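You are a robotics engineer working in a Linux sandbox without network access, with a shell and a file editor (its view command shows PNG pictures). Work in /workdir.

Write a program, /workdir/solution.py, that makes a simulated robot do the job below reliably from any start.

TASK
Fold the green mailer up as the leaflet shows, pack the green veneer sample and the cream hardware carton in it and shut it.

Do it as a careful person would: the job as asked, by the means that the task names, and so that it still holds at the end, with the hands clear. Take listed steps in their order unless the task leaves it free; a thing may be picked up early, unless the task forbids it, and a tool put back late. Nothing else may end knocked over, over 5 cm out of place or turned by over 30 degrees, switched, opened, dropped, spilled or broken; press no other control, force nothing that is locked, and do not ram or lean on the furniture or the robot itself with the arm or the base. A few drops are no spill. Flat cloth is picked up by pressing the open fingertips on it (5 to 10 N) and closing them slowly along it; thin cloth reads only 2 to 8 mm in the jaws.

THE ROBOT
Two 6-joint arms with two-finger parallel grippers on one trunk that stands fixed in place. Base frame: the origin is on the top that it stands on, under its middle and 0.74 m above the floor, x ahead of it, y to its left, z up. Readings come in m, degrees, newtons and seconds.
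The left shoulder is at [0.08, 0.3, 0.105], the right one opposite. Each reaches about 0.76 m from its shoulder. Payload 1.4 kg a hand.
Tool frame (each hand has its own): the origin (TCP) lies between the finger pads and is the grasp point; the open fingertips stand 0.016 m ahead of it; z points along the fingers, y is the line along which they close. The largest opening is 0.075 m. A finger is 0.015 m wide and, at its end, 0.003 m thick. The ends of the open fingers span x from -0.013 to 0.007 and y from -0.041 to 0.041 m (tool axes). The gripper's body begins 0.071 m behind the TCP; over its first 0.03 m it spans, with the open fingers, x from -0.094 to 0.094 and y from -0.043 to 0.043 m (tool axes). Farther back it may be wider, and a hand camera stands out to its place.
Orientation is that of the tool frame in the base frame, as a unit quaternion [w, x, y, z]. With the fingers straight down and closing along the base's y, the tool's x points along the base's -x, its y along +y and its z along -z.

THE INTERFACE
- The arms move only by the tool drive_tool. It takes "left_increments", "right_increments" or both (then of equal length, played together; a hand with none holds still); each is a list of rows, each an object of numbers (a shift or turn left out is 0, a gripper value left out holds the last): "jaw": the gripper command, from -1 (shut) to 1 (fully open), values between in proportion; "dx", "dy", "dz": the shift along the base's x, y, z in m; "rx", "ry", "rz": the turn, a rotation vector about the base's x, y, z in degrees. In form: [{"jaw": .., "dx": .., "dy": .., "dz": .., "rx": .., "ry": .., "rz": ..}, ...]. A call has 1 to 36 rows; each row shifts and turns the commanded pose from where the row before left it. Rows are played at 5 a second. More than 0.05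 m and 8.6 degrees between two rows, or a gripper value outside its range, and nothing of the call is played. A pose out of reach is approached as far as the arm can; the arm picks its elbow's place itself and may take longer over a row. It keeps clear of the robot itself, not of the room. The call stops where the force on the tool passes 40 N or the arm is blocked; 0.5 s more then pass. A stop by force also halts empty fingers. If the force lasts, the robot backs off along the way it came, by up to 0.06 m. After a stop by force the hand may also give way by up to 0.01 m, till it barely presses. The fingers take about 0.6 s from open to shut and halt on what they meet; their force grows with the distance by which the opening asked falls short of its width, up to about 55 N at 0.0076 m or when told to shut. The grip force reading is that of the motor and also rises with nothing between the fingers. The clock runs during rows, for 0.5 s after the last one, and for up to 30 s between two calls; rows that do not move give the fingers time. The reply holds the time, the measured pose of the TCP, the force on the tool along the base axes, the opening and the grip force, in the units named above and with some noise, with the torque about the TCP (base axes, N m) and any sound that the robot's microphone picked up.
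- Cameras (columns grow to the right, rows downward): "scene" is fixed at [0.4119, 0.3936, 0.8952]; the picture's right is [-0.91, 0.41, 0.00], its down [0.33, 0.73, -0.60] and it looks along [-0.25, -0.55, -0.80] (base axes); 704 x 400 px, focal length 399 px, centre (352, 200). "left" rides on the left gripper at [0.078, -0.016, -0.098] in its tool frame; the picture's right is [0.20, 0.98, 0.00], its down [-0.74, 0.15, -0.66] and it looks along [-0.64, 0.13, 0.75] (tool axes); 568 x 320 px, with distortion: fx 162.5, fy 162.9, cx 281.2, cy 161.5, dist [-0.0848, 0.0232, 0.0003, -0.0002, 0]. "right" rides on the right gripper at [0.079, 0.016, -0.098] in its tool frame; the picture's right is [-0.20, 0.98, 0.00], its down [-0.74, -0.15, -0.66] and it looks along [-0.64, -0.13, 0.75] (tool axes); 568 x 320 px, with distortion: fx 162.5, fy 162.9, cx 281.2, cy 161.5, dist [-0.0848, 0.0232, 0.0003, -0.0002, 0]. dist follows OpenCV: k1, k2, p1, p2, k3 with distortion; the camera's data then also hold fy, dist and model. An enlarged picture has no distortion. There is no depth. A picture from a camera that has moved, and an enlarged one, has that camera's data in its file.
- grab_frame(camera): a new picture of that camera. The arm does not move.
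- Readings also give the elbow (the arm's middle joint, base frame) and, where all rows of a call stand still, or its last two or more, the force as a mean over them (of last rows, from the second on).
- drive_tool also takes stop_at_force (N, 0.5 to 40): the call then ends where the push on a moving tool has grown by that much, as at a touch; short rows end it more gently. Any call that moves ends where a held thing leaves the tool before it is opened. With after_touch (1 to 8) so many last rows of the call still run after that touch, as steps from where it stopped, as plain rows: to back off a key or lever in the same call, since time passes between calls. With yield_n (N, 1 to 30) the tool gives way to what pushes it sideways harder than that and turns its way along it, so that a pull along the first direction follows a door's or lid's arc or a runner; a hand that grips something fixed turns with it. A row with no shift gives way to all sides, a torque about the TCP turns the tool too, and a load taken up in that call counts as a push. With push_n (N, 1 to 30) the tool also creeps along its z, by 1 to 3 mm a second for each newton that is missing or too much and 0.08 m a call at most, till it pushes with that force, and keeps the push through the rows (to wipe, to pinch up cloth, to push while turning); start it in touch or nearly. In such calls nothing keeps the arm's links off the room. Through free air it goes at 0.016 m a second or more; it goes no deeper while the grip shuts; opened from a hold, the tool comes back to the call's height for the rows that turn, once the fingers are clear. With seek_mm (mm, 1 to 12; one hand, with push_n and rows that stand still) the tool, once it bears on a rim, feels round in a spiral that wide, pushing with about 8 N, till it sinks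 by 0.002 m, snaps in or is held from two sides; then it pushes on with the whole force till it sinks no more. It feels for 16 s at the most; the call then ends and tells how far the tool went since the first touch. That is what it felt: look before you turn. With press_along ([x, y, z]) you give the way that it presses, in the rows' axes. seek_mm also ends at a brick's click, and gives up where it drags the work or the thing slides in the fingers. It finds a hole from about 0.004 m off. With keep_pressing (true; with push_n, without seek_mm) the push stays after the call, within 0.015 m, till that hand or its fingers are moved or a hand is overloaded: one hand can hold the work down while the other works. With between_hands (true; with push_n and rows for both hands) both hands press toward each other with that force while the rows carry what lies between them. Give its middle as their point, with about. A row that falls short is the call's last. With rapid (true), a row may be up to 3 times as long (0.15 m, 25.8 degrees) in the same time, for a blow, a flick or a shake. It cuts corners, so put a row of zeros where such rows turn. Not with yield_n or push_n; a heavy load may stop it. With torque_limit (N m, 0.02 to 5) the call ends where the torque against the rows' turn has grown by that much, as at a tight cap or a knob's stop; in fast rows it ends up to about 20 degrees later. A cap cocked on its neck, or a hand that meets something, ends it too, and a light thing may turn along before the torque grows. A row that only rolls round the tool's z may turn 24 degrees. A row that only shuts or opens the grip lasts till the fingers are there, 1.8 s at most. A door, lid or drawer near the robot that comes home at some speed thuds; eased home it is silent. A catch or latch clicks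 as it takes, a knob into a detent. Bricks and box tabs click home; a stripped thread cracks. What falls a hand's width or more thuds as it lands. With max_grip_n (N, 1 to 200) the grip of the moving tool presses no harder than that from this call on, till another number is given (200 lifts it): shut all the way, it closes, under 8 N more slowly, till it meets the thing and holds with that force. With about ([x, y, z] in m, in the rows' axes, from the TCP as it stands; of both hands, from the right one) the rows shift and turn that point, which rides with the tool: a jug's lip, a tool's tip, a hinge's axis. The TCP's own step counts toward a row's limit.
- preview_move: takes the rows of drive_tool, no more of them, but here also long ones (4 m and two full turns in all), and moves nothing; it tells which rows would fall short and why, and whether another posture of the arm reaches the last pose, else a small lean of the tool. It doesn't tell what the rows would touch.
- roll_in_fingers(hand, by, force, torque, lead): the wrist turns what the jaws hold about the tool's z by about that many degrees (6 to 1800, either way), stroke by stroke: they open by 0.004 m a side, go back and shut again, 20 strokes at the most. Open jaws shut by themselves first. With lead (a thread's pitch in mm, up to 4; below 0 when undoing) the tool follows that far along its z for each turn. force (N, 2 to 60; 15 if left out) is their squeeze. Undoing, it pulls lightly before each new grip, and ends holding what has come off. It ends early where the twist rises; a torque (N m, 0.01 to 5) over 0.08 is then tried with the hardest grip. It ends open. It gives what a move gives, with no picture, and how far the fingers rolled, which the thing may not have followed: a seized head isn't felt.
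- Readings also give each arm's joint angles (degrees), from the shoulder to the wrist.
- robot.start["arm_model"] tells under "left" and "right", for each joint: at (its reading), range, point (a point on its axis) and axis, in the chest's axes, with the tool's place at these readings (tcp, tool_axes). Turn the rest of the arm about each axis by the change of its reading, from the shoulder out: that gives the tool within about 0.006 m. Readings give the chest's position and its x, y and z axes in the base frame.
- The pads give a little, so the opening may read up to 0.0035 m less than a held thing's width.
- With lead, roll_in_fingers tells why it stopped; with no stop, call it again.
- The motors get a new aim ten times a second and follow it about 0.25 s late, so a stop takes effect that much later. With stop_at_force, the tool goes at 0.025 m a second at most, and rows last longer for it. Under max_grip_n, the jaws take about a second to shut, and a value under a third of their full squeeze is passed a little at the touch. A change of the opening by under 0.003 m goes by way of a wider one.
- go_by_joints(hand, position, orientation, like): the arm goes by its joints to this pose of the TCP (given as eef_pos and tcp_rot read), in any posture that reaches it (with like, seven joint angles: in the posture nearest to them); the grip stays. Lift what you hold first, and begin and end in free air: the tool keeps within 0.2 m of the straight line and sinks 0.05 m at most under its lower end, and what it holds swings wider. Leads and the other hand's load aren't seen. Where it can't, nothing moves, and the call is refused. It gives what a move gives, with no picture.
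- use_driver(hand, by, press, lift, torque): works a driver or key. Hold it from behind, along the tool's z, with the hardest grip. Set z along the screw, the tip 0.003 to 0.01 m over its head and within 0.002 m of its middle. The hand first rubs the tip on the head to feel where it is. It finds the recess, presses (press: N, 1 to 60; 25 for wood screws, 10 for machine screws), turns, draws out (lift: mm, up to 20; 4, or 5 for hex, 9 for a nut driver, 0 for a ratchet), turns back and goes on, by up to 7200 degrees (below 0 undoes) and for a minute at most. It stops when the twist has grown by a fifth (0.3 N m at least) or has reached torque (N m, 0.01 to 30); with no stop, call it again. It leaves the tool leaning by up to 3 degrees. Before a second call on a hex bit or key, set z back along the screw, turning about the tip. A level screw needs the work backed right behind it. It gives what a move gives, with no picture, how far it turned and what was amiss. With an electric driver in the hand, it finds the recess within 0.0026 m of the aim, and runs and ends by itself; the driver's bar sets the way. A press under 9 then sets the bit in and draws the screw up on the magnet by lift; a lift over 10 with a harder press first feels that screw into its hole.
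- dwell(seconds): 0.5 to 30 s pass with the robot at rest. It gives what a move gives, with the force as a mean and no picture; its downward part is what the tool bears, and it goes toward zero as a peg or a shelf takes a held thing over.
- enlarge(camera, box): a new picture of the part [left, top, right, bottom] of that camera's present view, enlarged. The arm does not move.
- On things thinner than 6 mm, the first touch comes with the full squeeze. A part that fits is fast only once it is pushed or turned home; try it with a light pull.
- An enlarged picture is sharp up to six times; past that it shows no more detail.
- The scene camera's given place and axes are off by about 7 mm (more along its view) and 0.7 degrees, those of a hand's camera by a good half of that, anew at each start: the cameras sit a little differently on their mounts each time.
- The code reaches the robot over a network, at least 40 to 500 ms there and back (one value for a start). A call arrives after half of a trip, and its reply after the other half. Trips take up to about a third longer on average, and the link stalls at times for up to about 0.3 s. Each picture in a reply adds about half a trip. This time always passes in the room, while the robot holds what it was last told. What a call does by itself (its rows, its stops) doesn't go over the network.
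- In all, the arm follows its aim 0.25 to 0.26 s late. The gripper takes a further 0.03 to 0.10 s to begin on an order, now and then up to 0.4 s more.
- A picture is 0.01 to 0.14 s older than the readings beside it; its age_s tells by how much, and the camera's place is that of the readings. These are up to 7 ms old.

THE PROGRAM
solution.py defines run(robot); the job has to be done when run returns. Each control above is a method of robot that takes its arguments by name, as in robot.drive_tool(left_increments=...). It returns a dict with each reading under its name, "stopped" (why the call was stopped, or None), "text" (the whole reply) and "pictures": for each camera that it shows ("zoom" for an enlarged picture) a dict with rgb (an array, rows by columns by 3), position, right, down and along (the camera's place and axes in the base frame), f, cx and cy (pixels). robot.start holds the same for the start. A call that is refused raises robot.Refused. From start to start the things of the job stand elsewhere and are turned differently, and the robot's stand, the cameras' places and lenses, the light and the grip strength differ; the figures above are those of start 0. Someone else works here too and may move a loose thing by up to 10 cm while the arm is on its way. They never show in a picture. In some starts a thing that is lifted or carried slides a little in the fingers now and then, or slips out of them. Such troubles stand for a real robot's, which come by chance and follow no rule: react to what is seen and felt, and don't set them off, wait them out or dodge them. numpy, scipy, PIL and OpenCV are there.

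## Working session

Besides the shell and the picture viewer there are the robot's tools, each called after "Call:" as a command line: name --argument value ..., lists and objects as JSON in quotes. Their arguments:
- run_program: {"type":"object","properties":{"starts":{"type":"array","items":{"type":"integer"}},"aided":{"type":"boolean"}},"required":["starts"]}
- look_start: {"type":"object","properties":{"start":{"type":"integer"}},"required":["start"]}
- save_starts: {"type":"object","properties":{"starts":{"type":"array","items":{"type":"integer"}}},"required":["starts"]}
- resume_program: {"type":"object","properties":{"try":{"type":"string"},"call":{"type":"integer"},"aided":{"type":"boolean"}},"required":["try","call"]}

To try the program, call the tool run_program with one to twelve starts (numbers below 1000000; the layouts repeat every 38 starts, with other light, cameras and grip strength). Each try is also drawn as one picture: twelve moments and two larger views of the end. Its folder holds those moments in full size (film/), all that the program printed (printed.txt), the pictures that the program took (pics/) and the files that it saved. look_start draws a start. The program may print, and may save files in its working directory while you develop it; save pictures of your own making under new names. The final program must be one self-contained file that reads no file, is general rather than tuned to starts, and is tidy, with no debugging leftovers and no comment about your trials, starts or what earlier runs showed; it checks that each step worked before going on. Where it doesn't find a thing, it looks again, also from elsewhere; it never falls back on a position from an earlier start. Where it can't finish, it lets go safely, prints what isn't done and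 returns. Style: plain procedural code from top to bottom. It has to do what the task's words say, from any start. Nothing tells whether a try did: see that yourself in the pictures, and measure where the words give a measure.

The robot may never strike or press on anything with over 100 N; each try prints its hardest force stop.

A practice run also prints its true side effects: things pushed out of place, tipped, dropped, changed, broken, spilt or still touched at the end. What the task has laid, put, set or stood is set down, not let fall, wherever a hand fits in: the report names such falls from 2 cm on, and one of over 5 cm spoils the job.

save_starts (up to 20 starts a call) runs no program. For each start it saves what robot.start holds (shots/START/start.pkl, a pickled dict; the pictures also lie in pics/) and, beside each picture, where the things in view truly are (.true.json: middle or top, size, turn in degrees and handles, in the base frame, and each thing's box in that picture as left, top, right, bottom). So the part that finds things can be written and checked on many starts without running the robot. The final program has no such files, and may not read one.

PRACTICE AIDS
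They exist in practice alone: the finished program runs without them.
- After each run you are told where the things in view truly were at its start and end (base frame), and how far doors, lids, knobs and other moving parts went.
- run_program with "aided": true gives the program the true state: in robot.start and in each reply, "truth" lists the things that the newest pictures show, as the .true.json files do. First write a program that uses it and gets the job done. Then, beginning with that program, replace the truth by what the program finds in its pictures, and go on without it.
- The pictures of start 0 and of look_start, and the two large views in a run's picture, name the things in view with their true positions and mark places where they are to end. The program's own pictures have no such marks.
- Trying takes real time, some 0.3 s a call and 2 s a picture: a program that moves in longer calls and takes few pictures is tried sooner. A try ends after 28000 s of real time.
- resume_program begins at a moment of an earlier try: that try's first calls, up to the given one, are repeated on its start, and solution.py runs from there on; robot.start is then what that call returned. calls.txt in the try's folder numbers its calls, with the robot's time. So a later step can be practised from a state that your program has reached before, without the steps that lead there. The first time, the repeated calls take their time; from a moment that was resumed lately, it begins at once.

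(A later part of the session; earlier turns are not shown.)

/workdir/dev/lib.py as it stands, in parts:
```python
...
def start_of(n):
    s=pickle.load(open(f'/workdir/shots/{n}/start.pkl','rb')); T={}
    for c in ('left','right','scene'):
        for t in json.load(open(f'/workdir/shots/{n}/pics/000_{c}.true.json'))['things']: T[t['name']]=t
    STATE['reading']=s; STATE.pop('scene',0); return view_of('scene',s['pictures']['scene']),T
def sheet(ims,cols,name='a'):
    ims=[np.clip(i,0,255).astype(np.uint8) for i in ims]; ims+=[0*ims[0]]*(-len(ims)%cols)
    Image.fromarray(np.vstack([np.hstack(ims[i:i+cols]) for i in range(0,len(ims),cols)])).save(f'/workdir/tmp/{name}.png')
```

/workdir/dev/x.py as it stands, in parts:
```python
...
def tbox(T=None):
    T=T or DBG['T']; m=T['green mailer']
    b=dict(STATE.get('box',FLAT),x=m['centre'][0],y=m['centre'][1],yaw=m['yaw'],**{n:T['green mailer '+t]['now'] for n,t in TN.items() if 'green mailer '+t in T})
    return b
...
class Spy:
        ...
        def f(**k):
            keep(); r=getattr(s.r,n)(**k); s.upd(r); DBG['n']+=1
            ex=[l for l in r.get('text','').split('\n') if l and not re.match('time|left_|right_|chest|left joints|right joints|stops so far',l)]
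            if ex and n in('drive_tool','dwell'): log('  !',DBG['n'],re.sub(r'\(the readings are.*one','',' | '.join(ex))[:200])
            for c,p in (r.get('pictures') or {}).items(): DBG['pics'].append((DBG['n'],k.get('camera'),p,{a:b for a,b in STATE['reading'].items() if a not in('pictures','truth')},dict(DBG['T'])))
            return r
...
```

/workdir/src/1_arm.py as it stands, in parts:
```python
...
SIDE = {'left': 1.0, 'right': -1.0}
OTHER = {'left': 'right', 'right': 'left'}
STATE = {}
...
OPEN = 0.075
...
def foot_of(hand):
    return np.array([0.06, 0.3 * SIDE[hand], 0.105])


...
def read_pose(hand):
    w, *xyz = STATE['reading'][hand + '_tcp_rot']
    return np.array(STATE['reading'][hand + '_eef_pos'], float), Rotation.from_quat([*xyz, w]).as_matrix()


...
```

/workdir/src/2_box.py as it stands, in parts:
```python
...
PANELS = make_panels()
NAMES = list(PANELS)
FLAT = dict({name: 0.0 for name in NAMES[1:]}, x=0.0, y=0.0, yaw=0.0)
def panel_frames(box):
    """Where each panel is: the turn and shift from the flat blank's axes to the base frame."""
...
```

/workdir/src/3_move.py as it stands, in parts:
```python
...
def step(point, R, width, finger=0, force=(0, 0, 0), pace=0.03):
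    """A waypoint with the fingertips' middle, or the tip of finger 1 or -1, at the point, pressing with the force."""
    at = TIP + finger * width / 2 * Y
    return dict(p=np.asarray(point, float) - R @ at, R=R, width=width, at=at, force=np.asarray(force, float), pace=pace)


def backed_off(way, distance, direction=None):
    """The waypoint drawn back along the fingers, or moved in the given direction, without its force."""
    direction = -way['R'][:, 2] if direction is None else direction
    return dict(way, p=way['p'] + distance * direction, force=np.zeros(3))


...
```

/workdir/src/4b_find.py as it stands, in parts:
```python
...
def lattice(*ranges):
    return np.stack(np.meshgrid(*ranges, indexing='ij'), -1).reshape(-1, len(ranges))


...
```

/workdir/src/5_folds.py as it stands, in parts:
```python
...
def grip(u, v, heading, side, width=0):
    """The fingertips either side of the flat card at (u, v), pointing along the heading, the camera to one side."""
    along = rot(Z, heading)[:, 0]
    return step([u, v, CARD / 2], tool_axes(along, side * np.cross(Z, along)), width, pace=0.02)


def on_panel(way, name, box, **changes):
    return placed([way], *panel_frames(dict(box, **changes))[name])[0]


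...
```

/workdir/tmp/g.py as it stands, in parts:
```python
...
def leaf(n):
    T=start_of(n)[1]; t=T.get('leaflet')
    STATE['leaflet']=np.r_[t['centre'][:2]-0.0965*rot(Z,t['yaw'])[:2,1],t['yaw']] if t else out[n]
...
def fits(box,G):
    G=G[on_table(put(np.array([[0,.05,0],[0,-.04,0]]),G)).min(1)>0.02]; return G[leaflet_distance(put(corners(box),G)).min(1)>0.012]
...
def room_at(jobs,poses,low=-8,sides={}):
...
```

```bash
cd /workdir; for f in tmp/f.py tmp/g.py tmp/t1.py dev/opt.py; do echo "### $f"; cat $f; done; for r in 044 046 047; do echo "### $r"; awk '/^def main/{p=1} p' runs/${r}_*/solution.py; done; nproc
```

```text
### tmp/f.py
exec(open('/workdir/dev/lib.py').read()); import time,sys
def room_at(jobs,poses):
    keep=np.arange(len(poses)); room=np.full(len(poses),99.); balls={}
    B=rot(Z,poses[:,2]); t=poses*[1,1,0]
    for stage in (0,1):
      for h,ways in jobs.items():
        for w in mirrored(ways,-SIDE[h]):
            if not len(keep): return room
            q=inverse(h,B[keep]@w['p']+t[keep],B[keep]@w['R'])
            room[keep]=np.minimum(room[keep],joint_room(q) if stage==0 else 500*arm_room(h,q,w['width'])); keep=keep[room[keep]>0]
    return room
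H=lambda f:[backed_off(front_hold(f,0,.04),.06),front_hold(f)]
J=dict(back=(wing_catch()+back_path(),[front_hold(52,.12)]+H(68)+press_path()),ears=(ear_path('front')+ear_path('back'),H(72)+H(90)),
 pre=(side_path()[:4]+flap_path(),[front_hold(70,.075)]+H(54)),side1=(side_path()+seat_path(),[front_hold(70,.075),front_hold(54)]+H(80)+[backed_off(ear_hold('back',60,63),.06),ear_hold('back',60,63),ear_hold('back',89),backed_off(ear_hold('back',86),.06)]),
 side2=(side_path()[3:]+seat_path(),H(88)),wing=(wing_path(),H(88)),lid=(lid_path()+crease_path()+tuck_path(52,64)+shut_path(),[backer(),backed_off(backer(),.06,Z)]))
G=lattice(np.arange(.14,.40,.01),np.arange(-.25,.26,.0125),range(-142,-38,4))
if __name__=='__main__':
  out={}
  for n in range(40):
    cam,T=start_of(n); out[n],s=find_leaflet(cam,find_blank(cam)[0])
    if n in(7,18): print(n,out[n],s)
  pickle.dump(out,open('tmp/leaf.pkl','wb'))
  for n in (19,12,3,14,25):
    STATE['leaflet']=out[n]; print('==',n,out[n])
    for k,(a,b) in J.items():
        print(k,end=' ')
        for h in SIDE:
            r=room_at({h:a,OTHER[h]:b},G); i=r.argmax(); print('%s %.0f (%.0f,%.0f,%.0f) n%d'%(h[0],r[i],*G[i]*[1000,1000,1],(r>4).sum()),end=' ')
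        print(end='| ')
    print()
### tmp/g.py
__name__='x'; exec(open('/workdir/tmp/f.py').read()); exec(open('/workdir/dev/opt.py').read().split('\n',1)[1])
out=pickle.load(open('/workdir/tmp/leaf.pkl','rb'))
def leaf(n):
    T=start_of(n)[1]; t=T.get('leaflet')
    STATE['leaflet']=np.r_[t['centre'][:2]-0.0965*rot(Z,t['yaw'])[:2,1],t['yaw']] if t else out[n]
def corners(box): 
    F=panel_frames(dict(box,x=0,y=0,yaw=0)); return np.array([F[NAMES[int(k)]][0]@[u,v,0]+F[NAMES[int(k)]][1] for k,u,v,_,_ in RIM[::6]])
def fits(box,G):
    G=G[on_table(put(np.array([[0,.05,0],[0,-.04,0]]),G)).min(1)>0.02]; return G[leaflet_distance(put(corners(box),G)).min(1)>0.012]
def bind(h,ways,pose,side=None):
    L=[]
    for i,w in enumerate(mirrored(ways,side or -SIDE[h])):
        s=why(h,w,pose); b=on_box([w],dict(zip(('x','y','yaw'),pose)))[0]; B=arm_balls(h,inverse(h,b['p'],b['R']),w['width']); d=1000*(leaflet_distance(B[:,:3])-B[:,3])
        L+=[(int(re.match('-?[0-9]+',s)[0]),'%s@%d'%(s,i)),(d.min(),'%dleaf%d@%d'%(d.min(),d.argmin(),i))]
    seen={}
    for v,s in sorted(L): seen.setdefault(re.search('J.|[a-z]+',s)[0],s)
    return ' '.join(list(seen.values())[:3])
SHAPE=dict(back=dict(FLAT,front=65),ears=dict(FLAT,front=65,back=58),pre=dict(FLAT,front=65,back=58),side1=dict(FLAT,front=65,back=58),side2=dict(FLAT,back=85,**{'outer+':45,'outer-':45}),wing=dict(FLAT,back=85,**{'outer+':90,'outer-':90}))
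SHAPE['lid']=SHAPE['wing']
G=lattice(np.arange(.12,.38,.0125),np.arange(-.33,.2,.0125),range(-160,-20,5))
def room_at(jobs,poses,low=-8,sides={}):
    keep=np.arange(len(poses)); room=np.full(len(poses),99.)
    B=rot(Z,poses[:,2]); t=poses*[1,1,0]
    for stage in (0,1):
      for h,ways in jobs.items():
        for w in mirrored(ways,sides.get(h,-SIDE[h])):
            if not len(keep): return room
            q=inverse(h,B[keep]@w['p']+t[keep],B[keep]@w['R'])
            room[keep]=np.minimum(room[keep],joint_room(q) if stage==0 else 1000*arm_room(h,q,w['width'])); room[room<=low]=-99; keep=keep[room[keep]>low]
    return room
def report(n,keys):
    leaf(n); print('==',n)
    for k in keys:
        a,b=J[k]; g=fits(SHAPE[k.split('_')[0]],G)
        for h in SIDE:
            r=room_at({h:a,OTHER[h]:b},g); i=r.argmax()
            print(k,h[0],*(('%.0f (%.0f,%.0f,%.0f) n%d'%(r[i],*g[i]*[1000,1000,1],(r>6).sum()),bind(h,a,g[i]),'/',bind(OTHER[h],b,g[i])) if r[i]>-99 else '-'))
G=lattice(np.arange(.13,.45,.015),np.arange(-.42,.2,.015),range(-172,-20,6))
def FH(wall,lift=0,hd=125,w=0): return backed_off(on_panel(grip(0.04,-0.08,hd,-1,w),'front',FLAT,front=wall),lift,Z)
HV=lambda f,hd:[backed_off(FH(f,0,hd,.04),.06),FH(f,0,hd)]
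HOLD=dict(up=lambda hd:HV(88,hd),lift=lambda hd:[FH(70,.075,hd),FH(54,0,hd)],ears=lambda hd:[FH(90,0,hd)],
  back=lambda hd:[FH(52,.12,hd)]+HV(68,hd)+[dict(w,R=FH(65,0,hd)['R']) for w in press_path()],side1=lambda hd:HV(85,hd)+J['side1'][1][-4:])
@lru_cache(999)
def holder(n,h,kind,shape):
    leaf(n); g=fits(SHAPE[shape],G); R=np.array([room_at({OTHER[h]:HOLD[kind](hd)},g,0) for hd in (100,125,140)]); r=R.max(0); return g[r>0],r[r>0],R.argmax(0)[r>0],STATE['leaflet']
def best(n,h,ways,kind,shape,v=0,low=-8):
    g,rh,hv,STATE['leaflet']=holder(n,h,kind,shape); r=np.minimum(rh,room_at({h:ways},g,low)); i=r.argmax()
    if v<0: return r[i]
    if r[i]<=-99: return '-'
    return '%.0f(%.0f,%.0f,%.0f)h%d n%d'%(r[i],*g[i]*[100,100,1],hv[i],(r>6).sum())+(' '+bind(h,ways,g[i]) if v else '')
### tmp/t1.py
exec(open('dev/lib.py').read()); import glob
K={}; exec(open('dev/kin.py').read(),K)
q=np.array([20,10,100,50,60,40.])
for h in SIDE: print(abs(forward(h,q)[0]-K['fk'](h,q)[0]).max(),abs(forward(h,q)[1]-K['fk'](h,q)[1]).max(),abs(inverse(h,*forward(h,q)[:2])-q).max(),abs(true_inverse(h,*true_forward(h,q)[:2])-q).max())
np.set_printoptions(precision=1)
for d in sorted(glob.glob('runs/019*')):
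    P=pickle.load(open(d+'/pics.pkl','rb')); box=tbox({x['name']:x for x in P[0][3]}); STATE.pop('scene',0); STATE.update(mount={},error={h:ERROR_GUESS for h in SIDE}); S=[]
    B,t=panel_frames(box)['base']
    for name,pic,r,_ in P[2:]:
        STATE['reading']=r; cam=view_of(name.rstrip('0123456789'),pic); b,(c,),cov=fit_box(box,[cam],{})
        S.append((cam,0,(c['p']-t)@B,B.T@c['R'],cov))
    def tips(pl): return np.array([(true_forward(s[0]['name'],s[0]['q'])[0]-[*pl[0,:2],0])@rot(Z,pl[0,2]) for s in S])
    sub=tips(solve_errors(S[::2],[[box['x'],box['y'],box['yaw']]])); pl=solve_errors(S,[[box['x'],box['y'],box['yaw']]])
    print(d,1000*(pl[0,:2]-t[:2]),'%.1f'%(pl[0,2]-box['yaw']),'7 vs 14 pics',1000*np.sqrt(((sub-tips(pl))**2).mean(0)))
    if d.endswith('26'):
        src=open('src/4_see.py').read(); exec(src[src.index('def solve_errors'):].replace('[0.03, 0.03, 5]','[1e-5,1e-5,1e-3]'))
        solve_errors(S,[[box['x'],box['y'],box['yaw']+0.3]]); STATE['reading']=P[1][2]; print(P[0][1]['along'],P[1][1]['along'],P[1][1]['cx'])
        b,(c,),cov=fit_box(dict(box,yaw=box['yaw']+0.3),[dict(view_of('scene',P[1][1]),sigma=[.007]*3+[.7]*3)],{}); print(agreement(c),1000*(c['p']-P[1][1]['position']))
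        open('dev/cal26.py','w').write('CAL=dict(error={%s},scene=(np.array(%s),np.array(%s)))\n'%(','.join('%r:np.array(%s)'%(h,STATE['error'][h].round(5).tolist()) for h in SIDE),c['p'].round(5).tolist(),c['R'].round(6).tolist()))
### dev/opt.py
exec(open('/workdir/dev/lib.py').read())
from functools import lru_cache
from scipy.optimize import differential_evolution
def seg(a,b,d=4): a,b=np.array(a,float),np.array(b,float); return np.linspace(a,b,max(2,int(np.linalg.norm(b-a)/d)+1))
@lru_cache(99)
def cloud(w,s=-1):
    """balls in the tool frame, mm"""
    P=[]
    for z in (16,13,10,6,2,-2,-6,-10,-15,-20,-25,-30,-35,-40,-45,-50,-57):
        x0=np.interp(-z,[-16,0,20,37,47,51],[-4,-19,-38,-55,-75,-95]); t=np.interp(-z,[-16,0,12,20,35,50,58],[3,4.5,7,10,16,22,24])
        for sg in(1,-1):
            for y in ((w/2+t,) if w<3 else (w/2,w/2+t)): P.append(seg((x0,sg*y,z),(8,sg*y,z),5 if z>-12 else 9))
    for z in(-58,-72,-86):
        c=[(-96,-44,z),(8,-44,z),(8,44,z),(-96,44,z)]
        for a,b in zip(c,c[1:]+c[:1]): P.append(seg(a,b,9))
    P=np.vstack(P); P=np.c_[P,0*P[:,0]]
    B=[(-44,0,-100,29),(-44,0,-125,29),(-80,0,-95,18),(-44,0,-166,42),(85,-16*s,-108,17)]+[(*p,5) for p in seg((-15,0,-122),(70,-16*s,-112),10)]
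    return np.vstack([P,B])/1000
def pts(way,s=-1):
    c=cloud(round(way['width']*1000),s); return way['p']+c[:,:3]@way['R'].T,c[:,3]
def gaps(way,box,s=-1,names=NAMES):
    P,r=pts(way,s); F=panel_frames(box); d={n:1000*(card_distance(F,P,[n])-r).min() for n in names}; d['table']=1000*(P[:,2]-r).min(); return d
def touch(way,box,name,s=-1,face=-1):
    """shift the way along the panel's normal till the hand just touches its outer (face -1) side; returns way, contact (flat mm), shift"""
    R,t=panel_frames(box)[name]; P,r=pts(way,s); f=(P-t)@R; ins=(beyond_outline(name,f)<r+0.001); depth=np.where(ins,-face*(f[:,2]-CARD/2)+CARD/2+r,-9); i=depth.argmax()
    return dict(way,p=way['p']+face*depth[i]*R[:,2]),1000*f[i,:2],1000*depth[i]
def fine(ways,boxes,n=3):
    W,B=[ways[0]],[boxes[0]]
    for a,b,c,d in zip(ways,ways[1:],boxes,boxes[1:]):
        for s in np.linspace(0,1,n+1)[1:]: W.append(between(a,b,s)); B.append({k:c[k]+(d[k]-c[k])*s for k in c})
    return W,B
def reach(h,ways,pose,other=None):
    b=dict(zip(('x','y','yaw'),pose)); w=on_box(ways,b); q=inverse(h,np.array([a['p'] for a in w]),np.array([a['R'] for a in w])); j=joint_room(q).min()
    o=None if other is None else arm_balls(OTHER[h],postures(OTHER[h],on_box([other],b))[0],0)
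    return min(j,1000*arm_room(h,q,0,None,o).min()+5) if j>-10 else j
def tip(way): return np.round(1000*(way['p']+way['R']@TIP)).astype(int)
def optimise(f,bounds,it=25,pop=8,seed=0):
    r=differential_evolution(lambda x:-f(x),bounds,maxiter=it,popsize=pop,seed=seed,polish=False,tol=0); return np.round(r.x)
def soft(v): v=np.minimum(np.array(v,float),30); return v.min()+0.15*v.mean()
A=(.24,0,-90)
def why(h,way,pose,other=None):
    b=dict(zip(('x','y','yaw'),pose)); w=on_box([way],b)[0]; q=inverse(h,w['p'],w['R']); m=np.minimum(q-JOINT_LOW,JOINT_HIGH-q); B=arm_balls(h,q,way['width'])
    L=[(m.min(),'J%d'%(m.argmin()+1))]
    def pair(a,b,n,k=0): d=1000*(np.linalg.norm(a[:,None,:3]-b[:,:3],axis=2)-a[:,3:]-b[:,3]); L.append((d.min()+k,n+'%d,%d'%np.unravel_index(d.argmin(),d.shape)))
    pair(B[:15],B[15:20],'own',15); pair(B,POST,'post',5); pair(B[:15],np.array([[*foot_of(h)[:2],0.03,0.045]]),'foot',5); L.append((1000*(B[10:,2]-B[10:,3]).min()+5,'table'))
    if other is not None: pair(B,arm_balls(OTHER[h],postures(OTHER[h],on_box([other],b))[0],0),'oth')
    return '%d%s'%min(L)
### 044
def main(robot):
    resume(robot); unhold('left'); park('left'); look(); hold('right',70); shift('right',.255,-.005,-102,f=70); pre('left')
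    for f in (70,80,88): move('right',at('right',[front_hold(f,press=8)]),rest=1); look(); say('C')
    if mock() or STATE['box']['outer-']<40: pre('left')
    unhold('right',62); park('right'); look(); hold('left',66); shift('left',.255,.005,-76,f=64)
    h='right'; pre(h); unhold('left',60); look(); ehold('left','front'); ways=at(h,side_path()); move(h,ways[4:7]); look(); say('6',h)
    move('left',at('left',[ear_hold('front',88,press=10)])); move(h,ways[7:8]); look(); say('7',h); unehold('left','front'); look(); say('alone',h)
    ehold('left','back'); move('left',at('left',[ear_hold('back',89,press=10)])); look(); say('back up','left'); ways=at(h,side_path())
    move(h,ways[8:],rest=2); tips(h,'shut'); g=dict(ways[-1],width=0.03); move(h,[g,g,backed_off(g,0.08)]); look()
    ways=at(h,seat_path()); visit(h,ways); look(); say('seated',h); unehold('left','back'); look(); say('free'); park('left')
### 046
def main(robot):
    resume(robot); hold('right',88); shift('right',.255,-.005,-104,f=88); h='left'; ways=at(h,side_path())
    visit(h,at(h,[under_flap((150,10,135),45),under_flap((130,15,120),45)]+[under_flap((132,66,120),45,(0,3,0))]*3+[under_flap((150,10,135),45)])); look(); say('flat')
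    visit(h,at(h,[under_flap((225,-20,75),40)])+ways[3:7]); tips(h,'6'); move(h,ways[7:],rest=2); tips(h,'shut'); g=dict(ways[-1],width=0.03); move(h,[g,g,backed_off(g,0.08)]); look()
    visit(h,at(h,seat_path())); look(); say('seated',h); assert mock() or STATE['clicks']; shift('right',.25,0,-90,f=88)
    ear('left','wing'); unhold('right',88); park('right'); look(); hold('left',88); ear('right','wing'); unhold('left',88); park('left'); park('right'); look(); shot('a')
    pack('green veneer sample',.003); pack('cream hardware carton',.019); shot('b'); say('all in')
    P=lid_path(); two=lambda W:move_hands({h:at(h,W) for h in SIDE})
    for h in SIDE: travel(h,at(h,P)[0])
    two(P[1:3]); look(); say('wings','right'); two(P[3:-2]); look(); say('lid','right'); shot('c'); two(P[-2:]); look(); say('off')
### 047
def main(robot):
    resume(robot); unhold('right',88); park('right'); park('left'); look()
    pack('green veneer sample',.003); pack('cream hardware carton',.019); shot('b')
    hold('right',88); shift('right',.25,0,-94,f=88); wing('left'); unhold('right',88); park('right'); look(); hold('left',88); shift('left',.25,0,-86,f=88); wing('right'); shot('a')
2
```

View /workdir/start0/pics/000_scene.png

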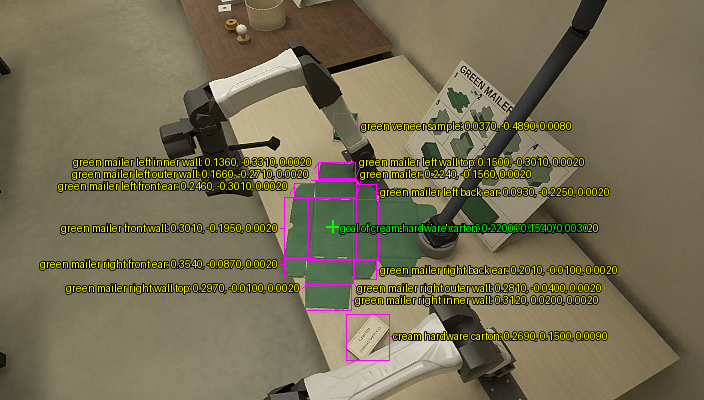

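```bash
cd /workdir && ls runs/054*; cat > tmp/lay.py <<'E'
exec(open('/workdir/dev/lib.py').read())
out=pickle.load(open('/workdir/tmp/leaf.pkl','rb')); ims=[]
def P(p): p=np.array(p)[...,:2]; return np.stack([120-p[...,1]*170,125-p[...,0]*170],-1).astype(np.int32)
for n in range(38):
    cam,T=start_of(n); im=np.full((190,240,3),255,np.uint8); STATE['leaflet']=L=out[n]; b=tbox(T)
    cv2.fillPoly(im,[P(put(np.array([[-.53,-.44,0],[0,-.47,0],[.53,-.44,0],[.53,.15,0],[-.53,.15,0]]),L))],(235,225,200))
    cv2.fillPoly(im,[P(put(np.array([[-.21,0,0],[.21,0,0],[.21,.135,0],[-.21,.135,0]]),L))],(150,150,255))
    F=panel_frames(b)
    for k in NAMES: o=PANELS[k]['outline']; cv2.fillPoly(im,[P(np.c_[o,0*o[:,0]]@F[k][0].T+F[k][1])],(60,160,90) if k!='base' else (20,90,40))
    for k,c in (('green veneer sample',(0,120,160)),('cream hardware carton',(220,120,0))):
        if k in T: t=T[k]; s=np.array(t['size'])/2; cv2.fillPoly(im,[P(put(np.array([[-1,-1,0],[1,-1,0],[1,1,0],[-1,1,0]])*s,[*t['centre'][:2],t['yaw']]))],c)
    for p in ((0,0),(.06,.3),(.06,-.3)): cv2.circle(im,tuple(P(p)),8,(0,0,0),-1)
    for h in SIDE: cv2.line(im,tuple(P(foot_of(h))),tuple(P(read_pose(h)[0])),(255,0,0),1)
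    cv2.putText(im,str(n),(3,15),0,.5,(0,0,0)); im[-1]=im[:,-1]=0; ims.append(im)
    o=[k for k in T if not k.startswith('green') and k not in('cream hardware carton','leaflet')]
    if o: print(n,o)
sheet(ims,7)
E
python3 tmp/lay.py
```

```text
a.png
b.png
calls.txt
film
film.png
log.txt
pics
pics.pkl
printed.txt
solution.py
states.pkl
```

View /workdir/tmp/a.png

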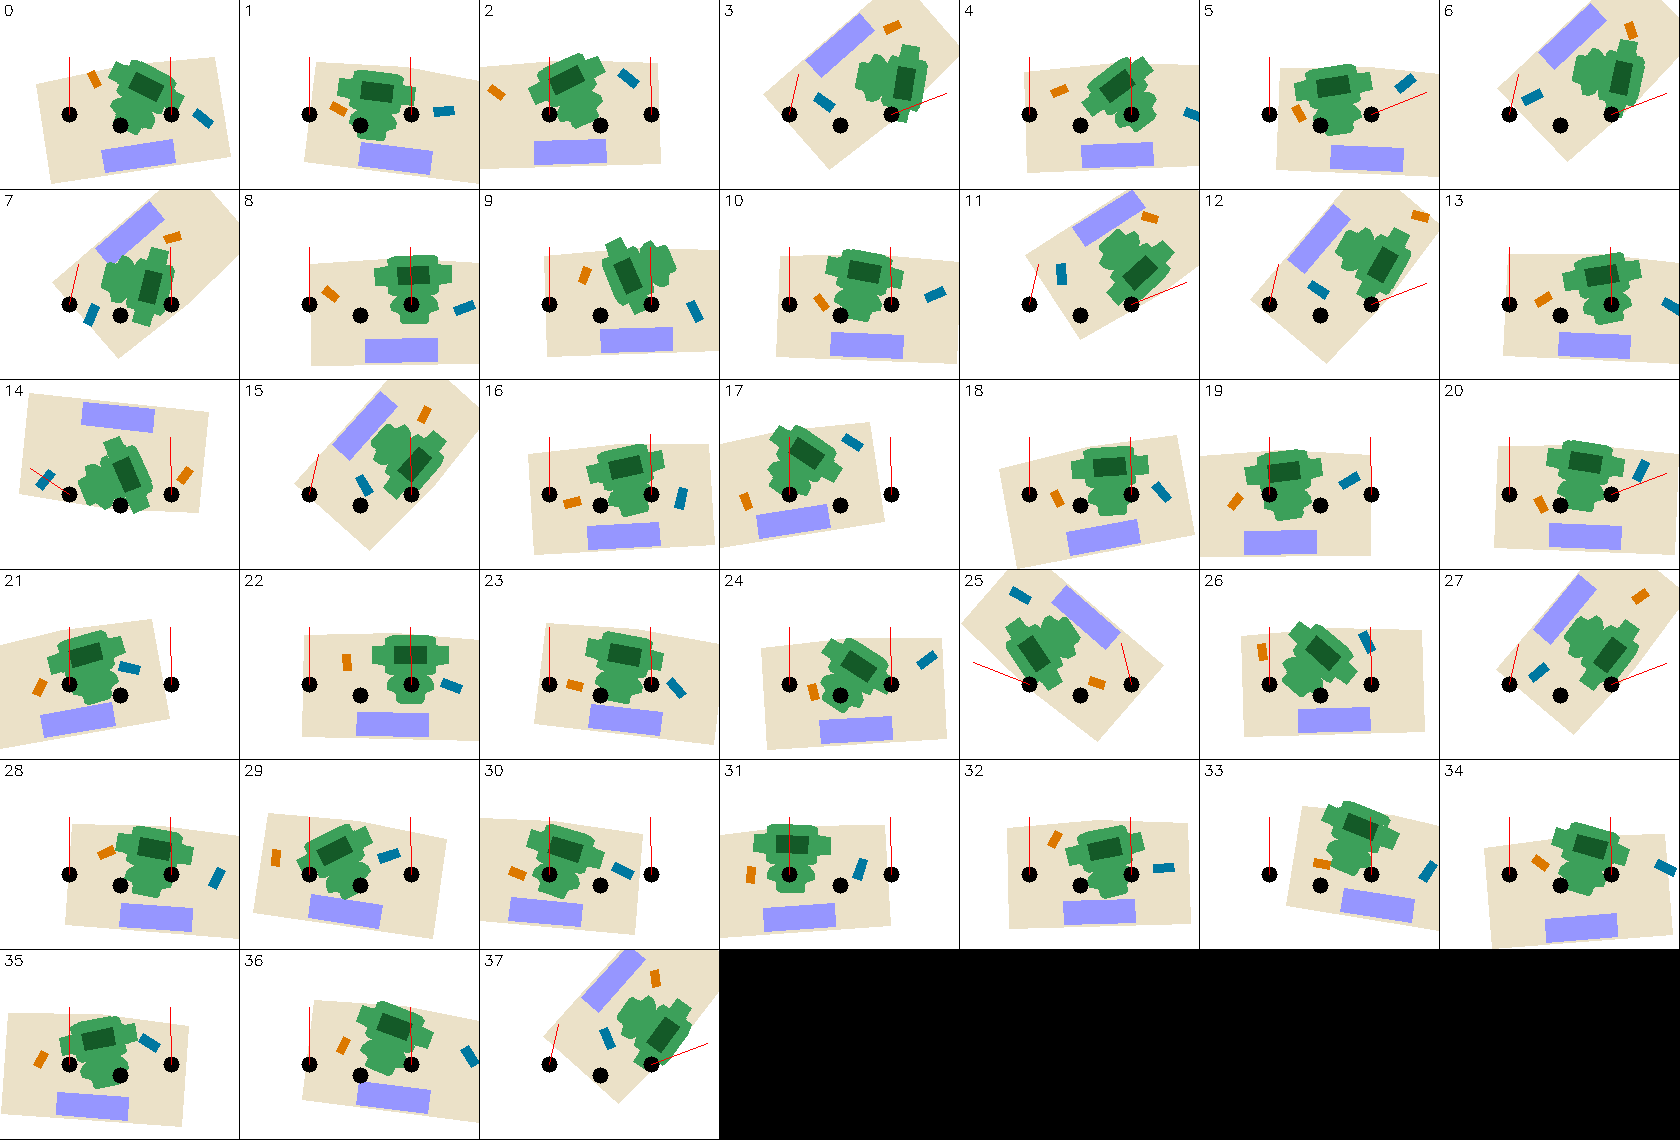

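```bash
cd /workdir && cat > tmp/b1.py <<'E'
exec(open('/workdir/tmp/g.py').read())
P=np.array([start_of(n)[0]['p'] for n in range(38)]); print(P.min(0),P.max(0)); print({(k,tuple(t['size'])) for n in range(38) for k,t in start_of(n)[1].items() if k in('green veneer sample','cream hardware carton','green mailer')})
G=lattice(np.arange(-.1,.55,.02),np.arange(-.6,.25,.02),range(-180,180,8))
def bw(d,cam,out=.06):
    catch=backed_off(on_panel(grip(0.105,0.16,197+d,cam,OPEN),'wing+',FLAT,**{'wing+':28}),0.038,Z)
    W=[backed_off(catch,out,X),catch,on_panel(grip(0.105,0.17,197+d,cam),'wing+',FLAT,back=18,**{'wing+':25})]
    for wall,wing,hd in((45,20,197),(70,12,197),(95,5,202),(128,0,220),(57,8,197)):
        R=grip(0,0,hd+d,cam)['R']; W.append(on_panel(step([.1,.173,0],R,.03,-np.sign(R[2,1])),'wing+',FLAT,back=wall,**{'wing+':wing}))
    return W+[backed_off(W[-1],.05)]
for n in (27,12):
  leaf(n); g0=fits(dict(FLAT,front=65),G)
  for h in SIDE:
    o=OTHER[h]; HV_=[(s,hd,c) for s in(1,-1) for hd in(90,110,130) for c in(1,-1)]
    def FH2(w,l,hd,c): return backed_off(on_panel(grip(0.04,-0.08,hd,c),'front',FLAT,front=w),l,Z)
    R=np.array([room_at({o:[FH2(52,.12,hd,c),FH2(68,0,hd,c),backed_off(FH2(68,0,hd,c),.06)]},g0,0,{o:s}) for s,hd,c in HV_]); rh=R.max(0); g=g0[rh>0]; hv=R.argmax(0)[rh>0]; rh=rh[rh>0]
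    for s in(1,-1):
      for cam in(1,-1):
        L=[]
        for d in(-50,-35,-20,0,15):
            r=np.minimum(rh,room_at({h:bw(d,cam)},g,0,{h:s})); i=r.argmax()
            if r[i]>0: L.append('d%d: %.0f(%.0f,%.0f,%.0f)%s n%d'%(d,r[i],*g[i]*[100,100,1],HV_[hv[i]],(r>6).sum()))
        print(n,h,s,cam,*L)
E
time python3 tmp/b1.py
```

```text
[-1.6197 -1.2189  0.4969] [0.8227 1.0145 1.4529]
{('green veneer sample', (0.12, 0.052, 0.016)), ('green mailer', (0.196, 0.113, 0.003)), ('cream hardware carton', (0.095, 0.048, 0.017))}
27 left 1 1 d-20: 0(-2,-6,116)(-1, 130, -1) n0 d0: 7(4,-4,108)(-1, 130, -1) n1 d15: 5(4,-4,92)(-1, 110, -1) n0
27 left 1 -1
27 left -1 1 d-20: 5(24,-38,-76)(1, 90, 1) n0 d0: 0(26,-44,-76)(1, 90, 1) n0
27 left -1 -1
27 right 1 1 d0: 17(46,-30,-180)(1, 130, -1) n19 d15: 22(46,-28,172)(1, 130, -1) n23
27 right 1 -1
27 right -1 1 d-20: 2(-2,6,68)(1, 130, -1) n0 d0: 10(4,4,76)(1, 130, -1) n4 d15: 6(8,4,84)(1, 130, -1) n1
27 right -1 -1
12 left 1 1 d-20: 0(-2,-6,116)(-1, 130, -1) n0 d0: 0(6,-2,116)(-1, 130, 1) n0
12 left 1 -1
12 left -1 1 d-20: 5(24,-38,-76)(1, 90, 1) n0 d0: 0(26,-44,-76)(1, 90, 1) n0
12 left -1 -1
12 right 1 1 d-20: 5(52,-28,-172)(1, 130, 1) n0 d0: 22(50,-26,-172)(1, 130, -1) n50 d15: 22(44,-28,-180)(1, 130, -1) n60
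12 right 1 -1
12 right -1 1 d-20: 2(-2,6,68)(1, 130, -1) n0 d0: 9(2,4,76)(1, 130, -1) n2 d15: 3(4,4,92)(1, 110, -1) n0
12 right -1 -1
real	0m9.207s
user	0m7.650s
sys	0m1.725s
```

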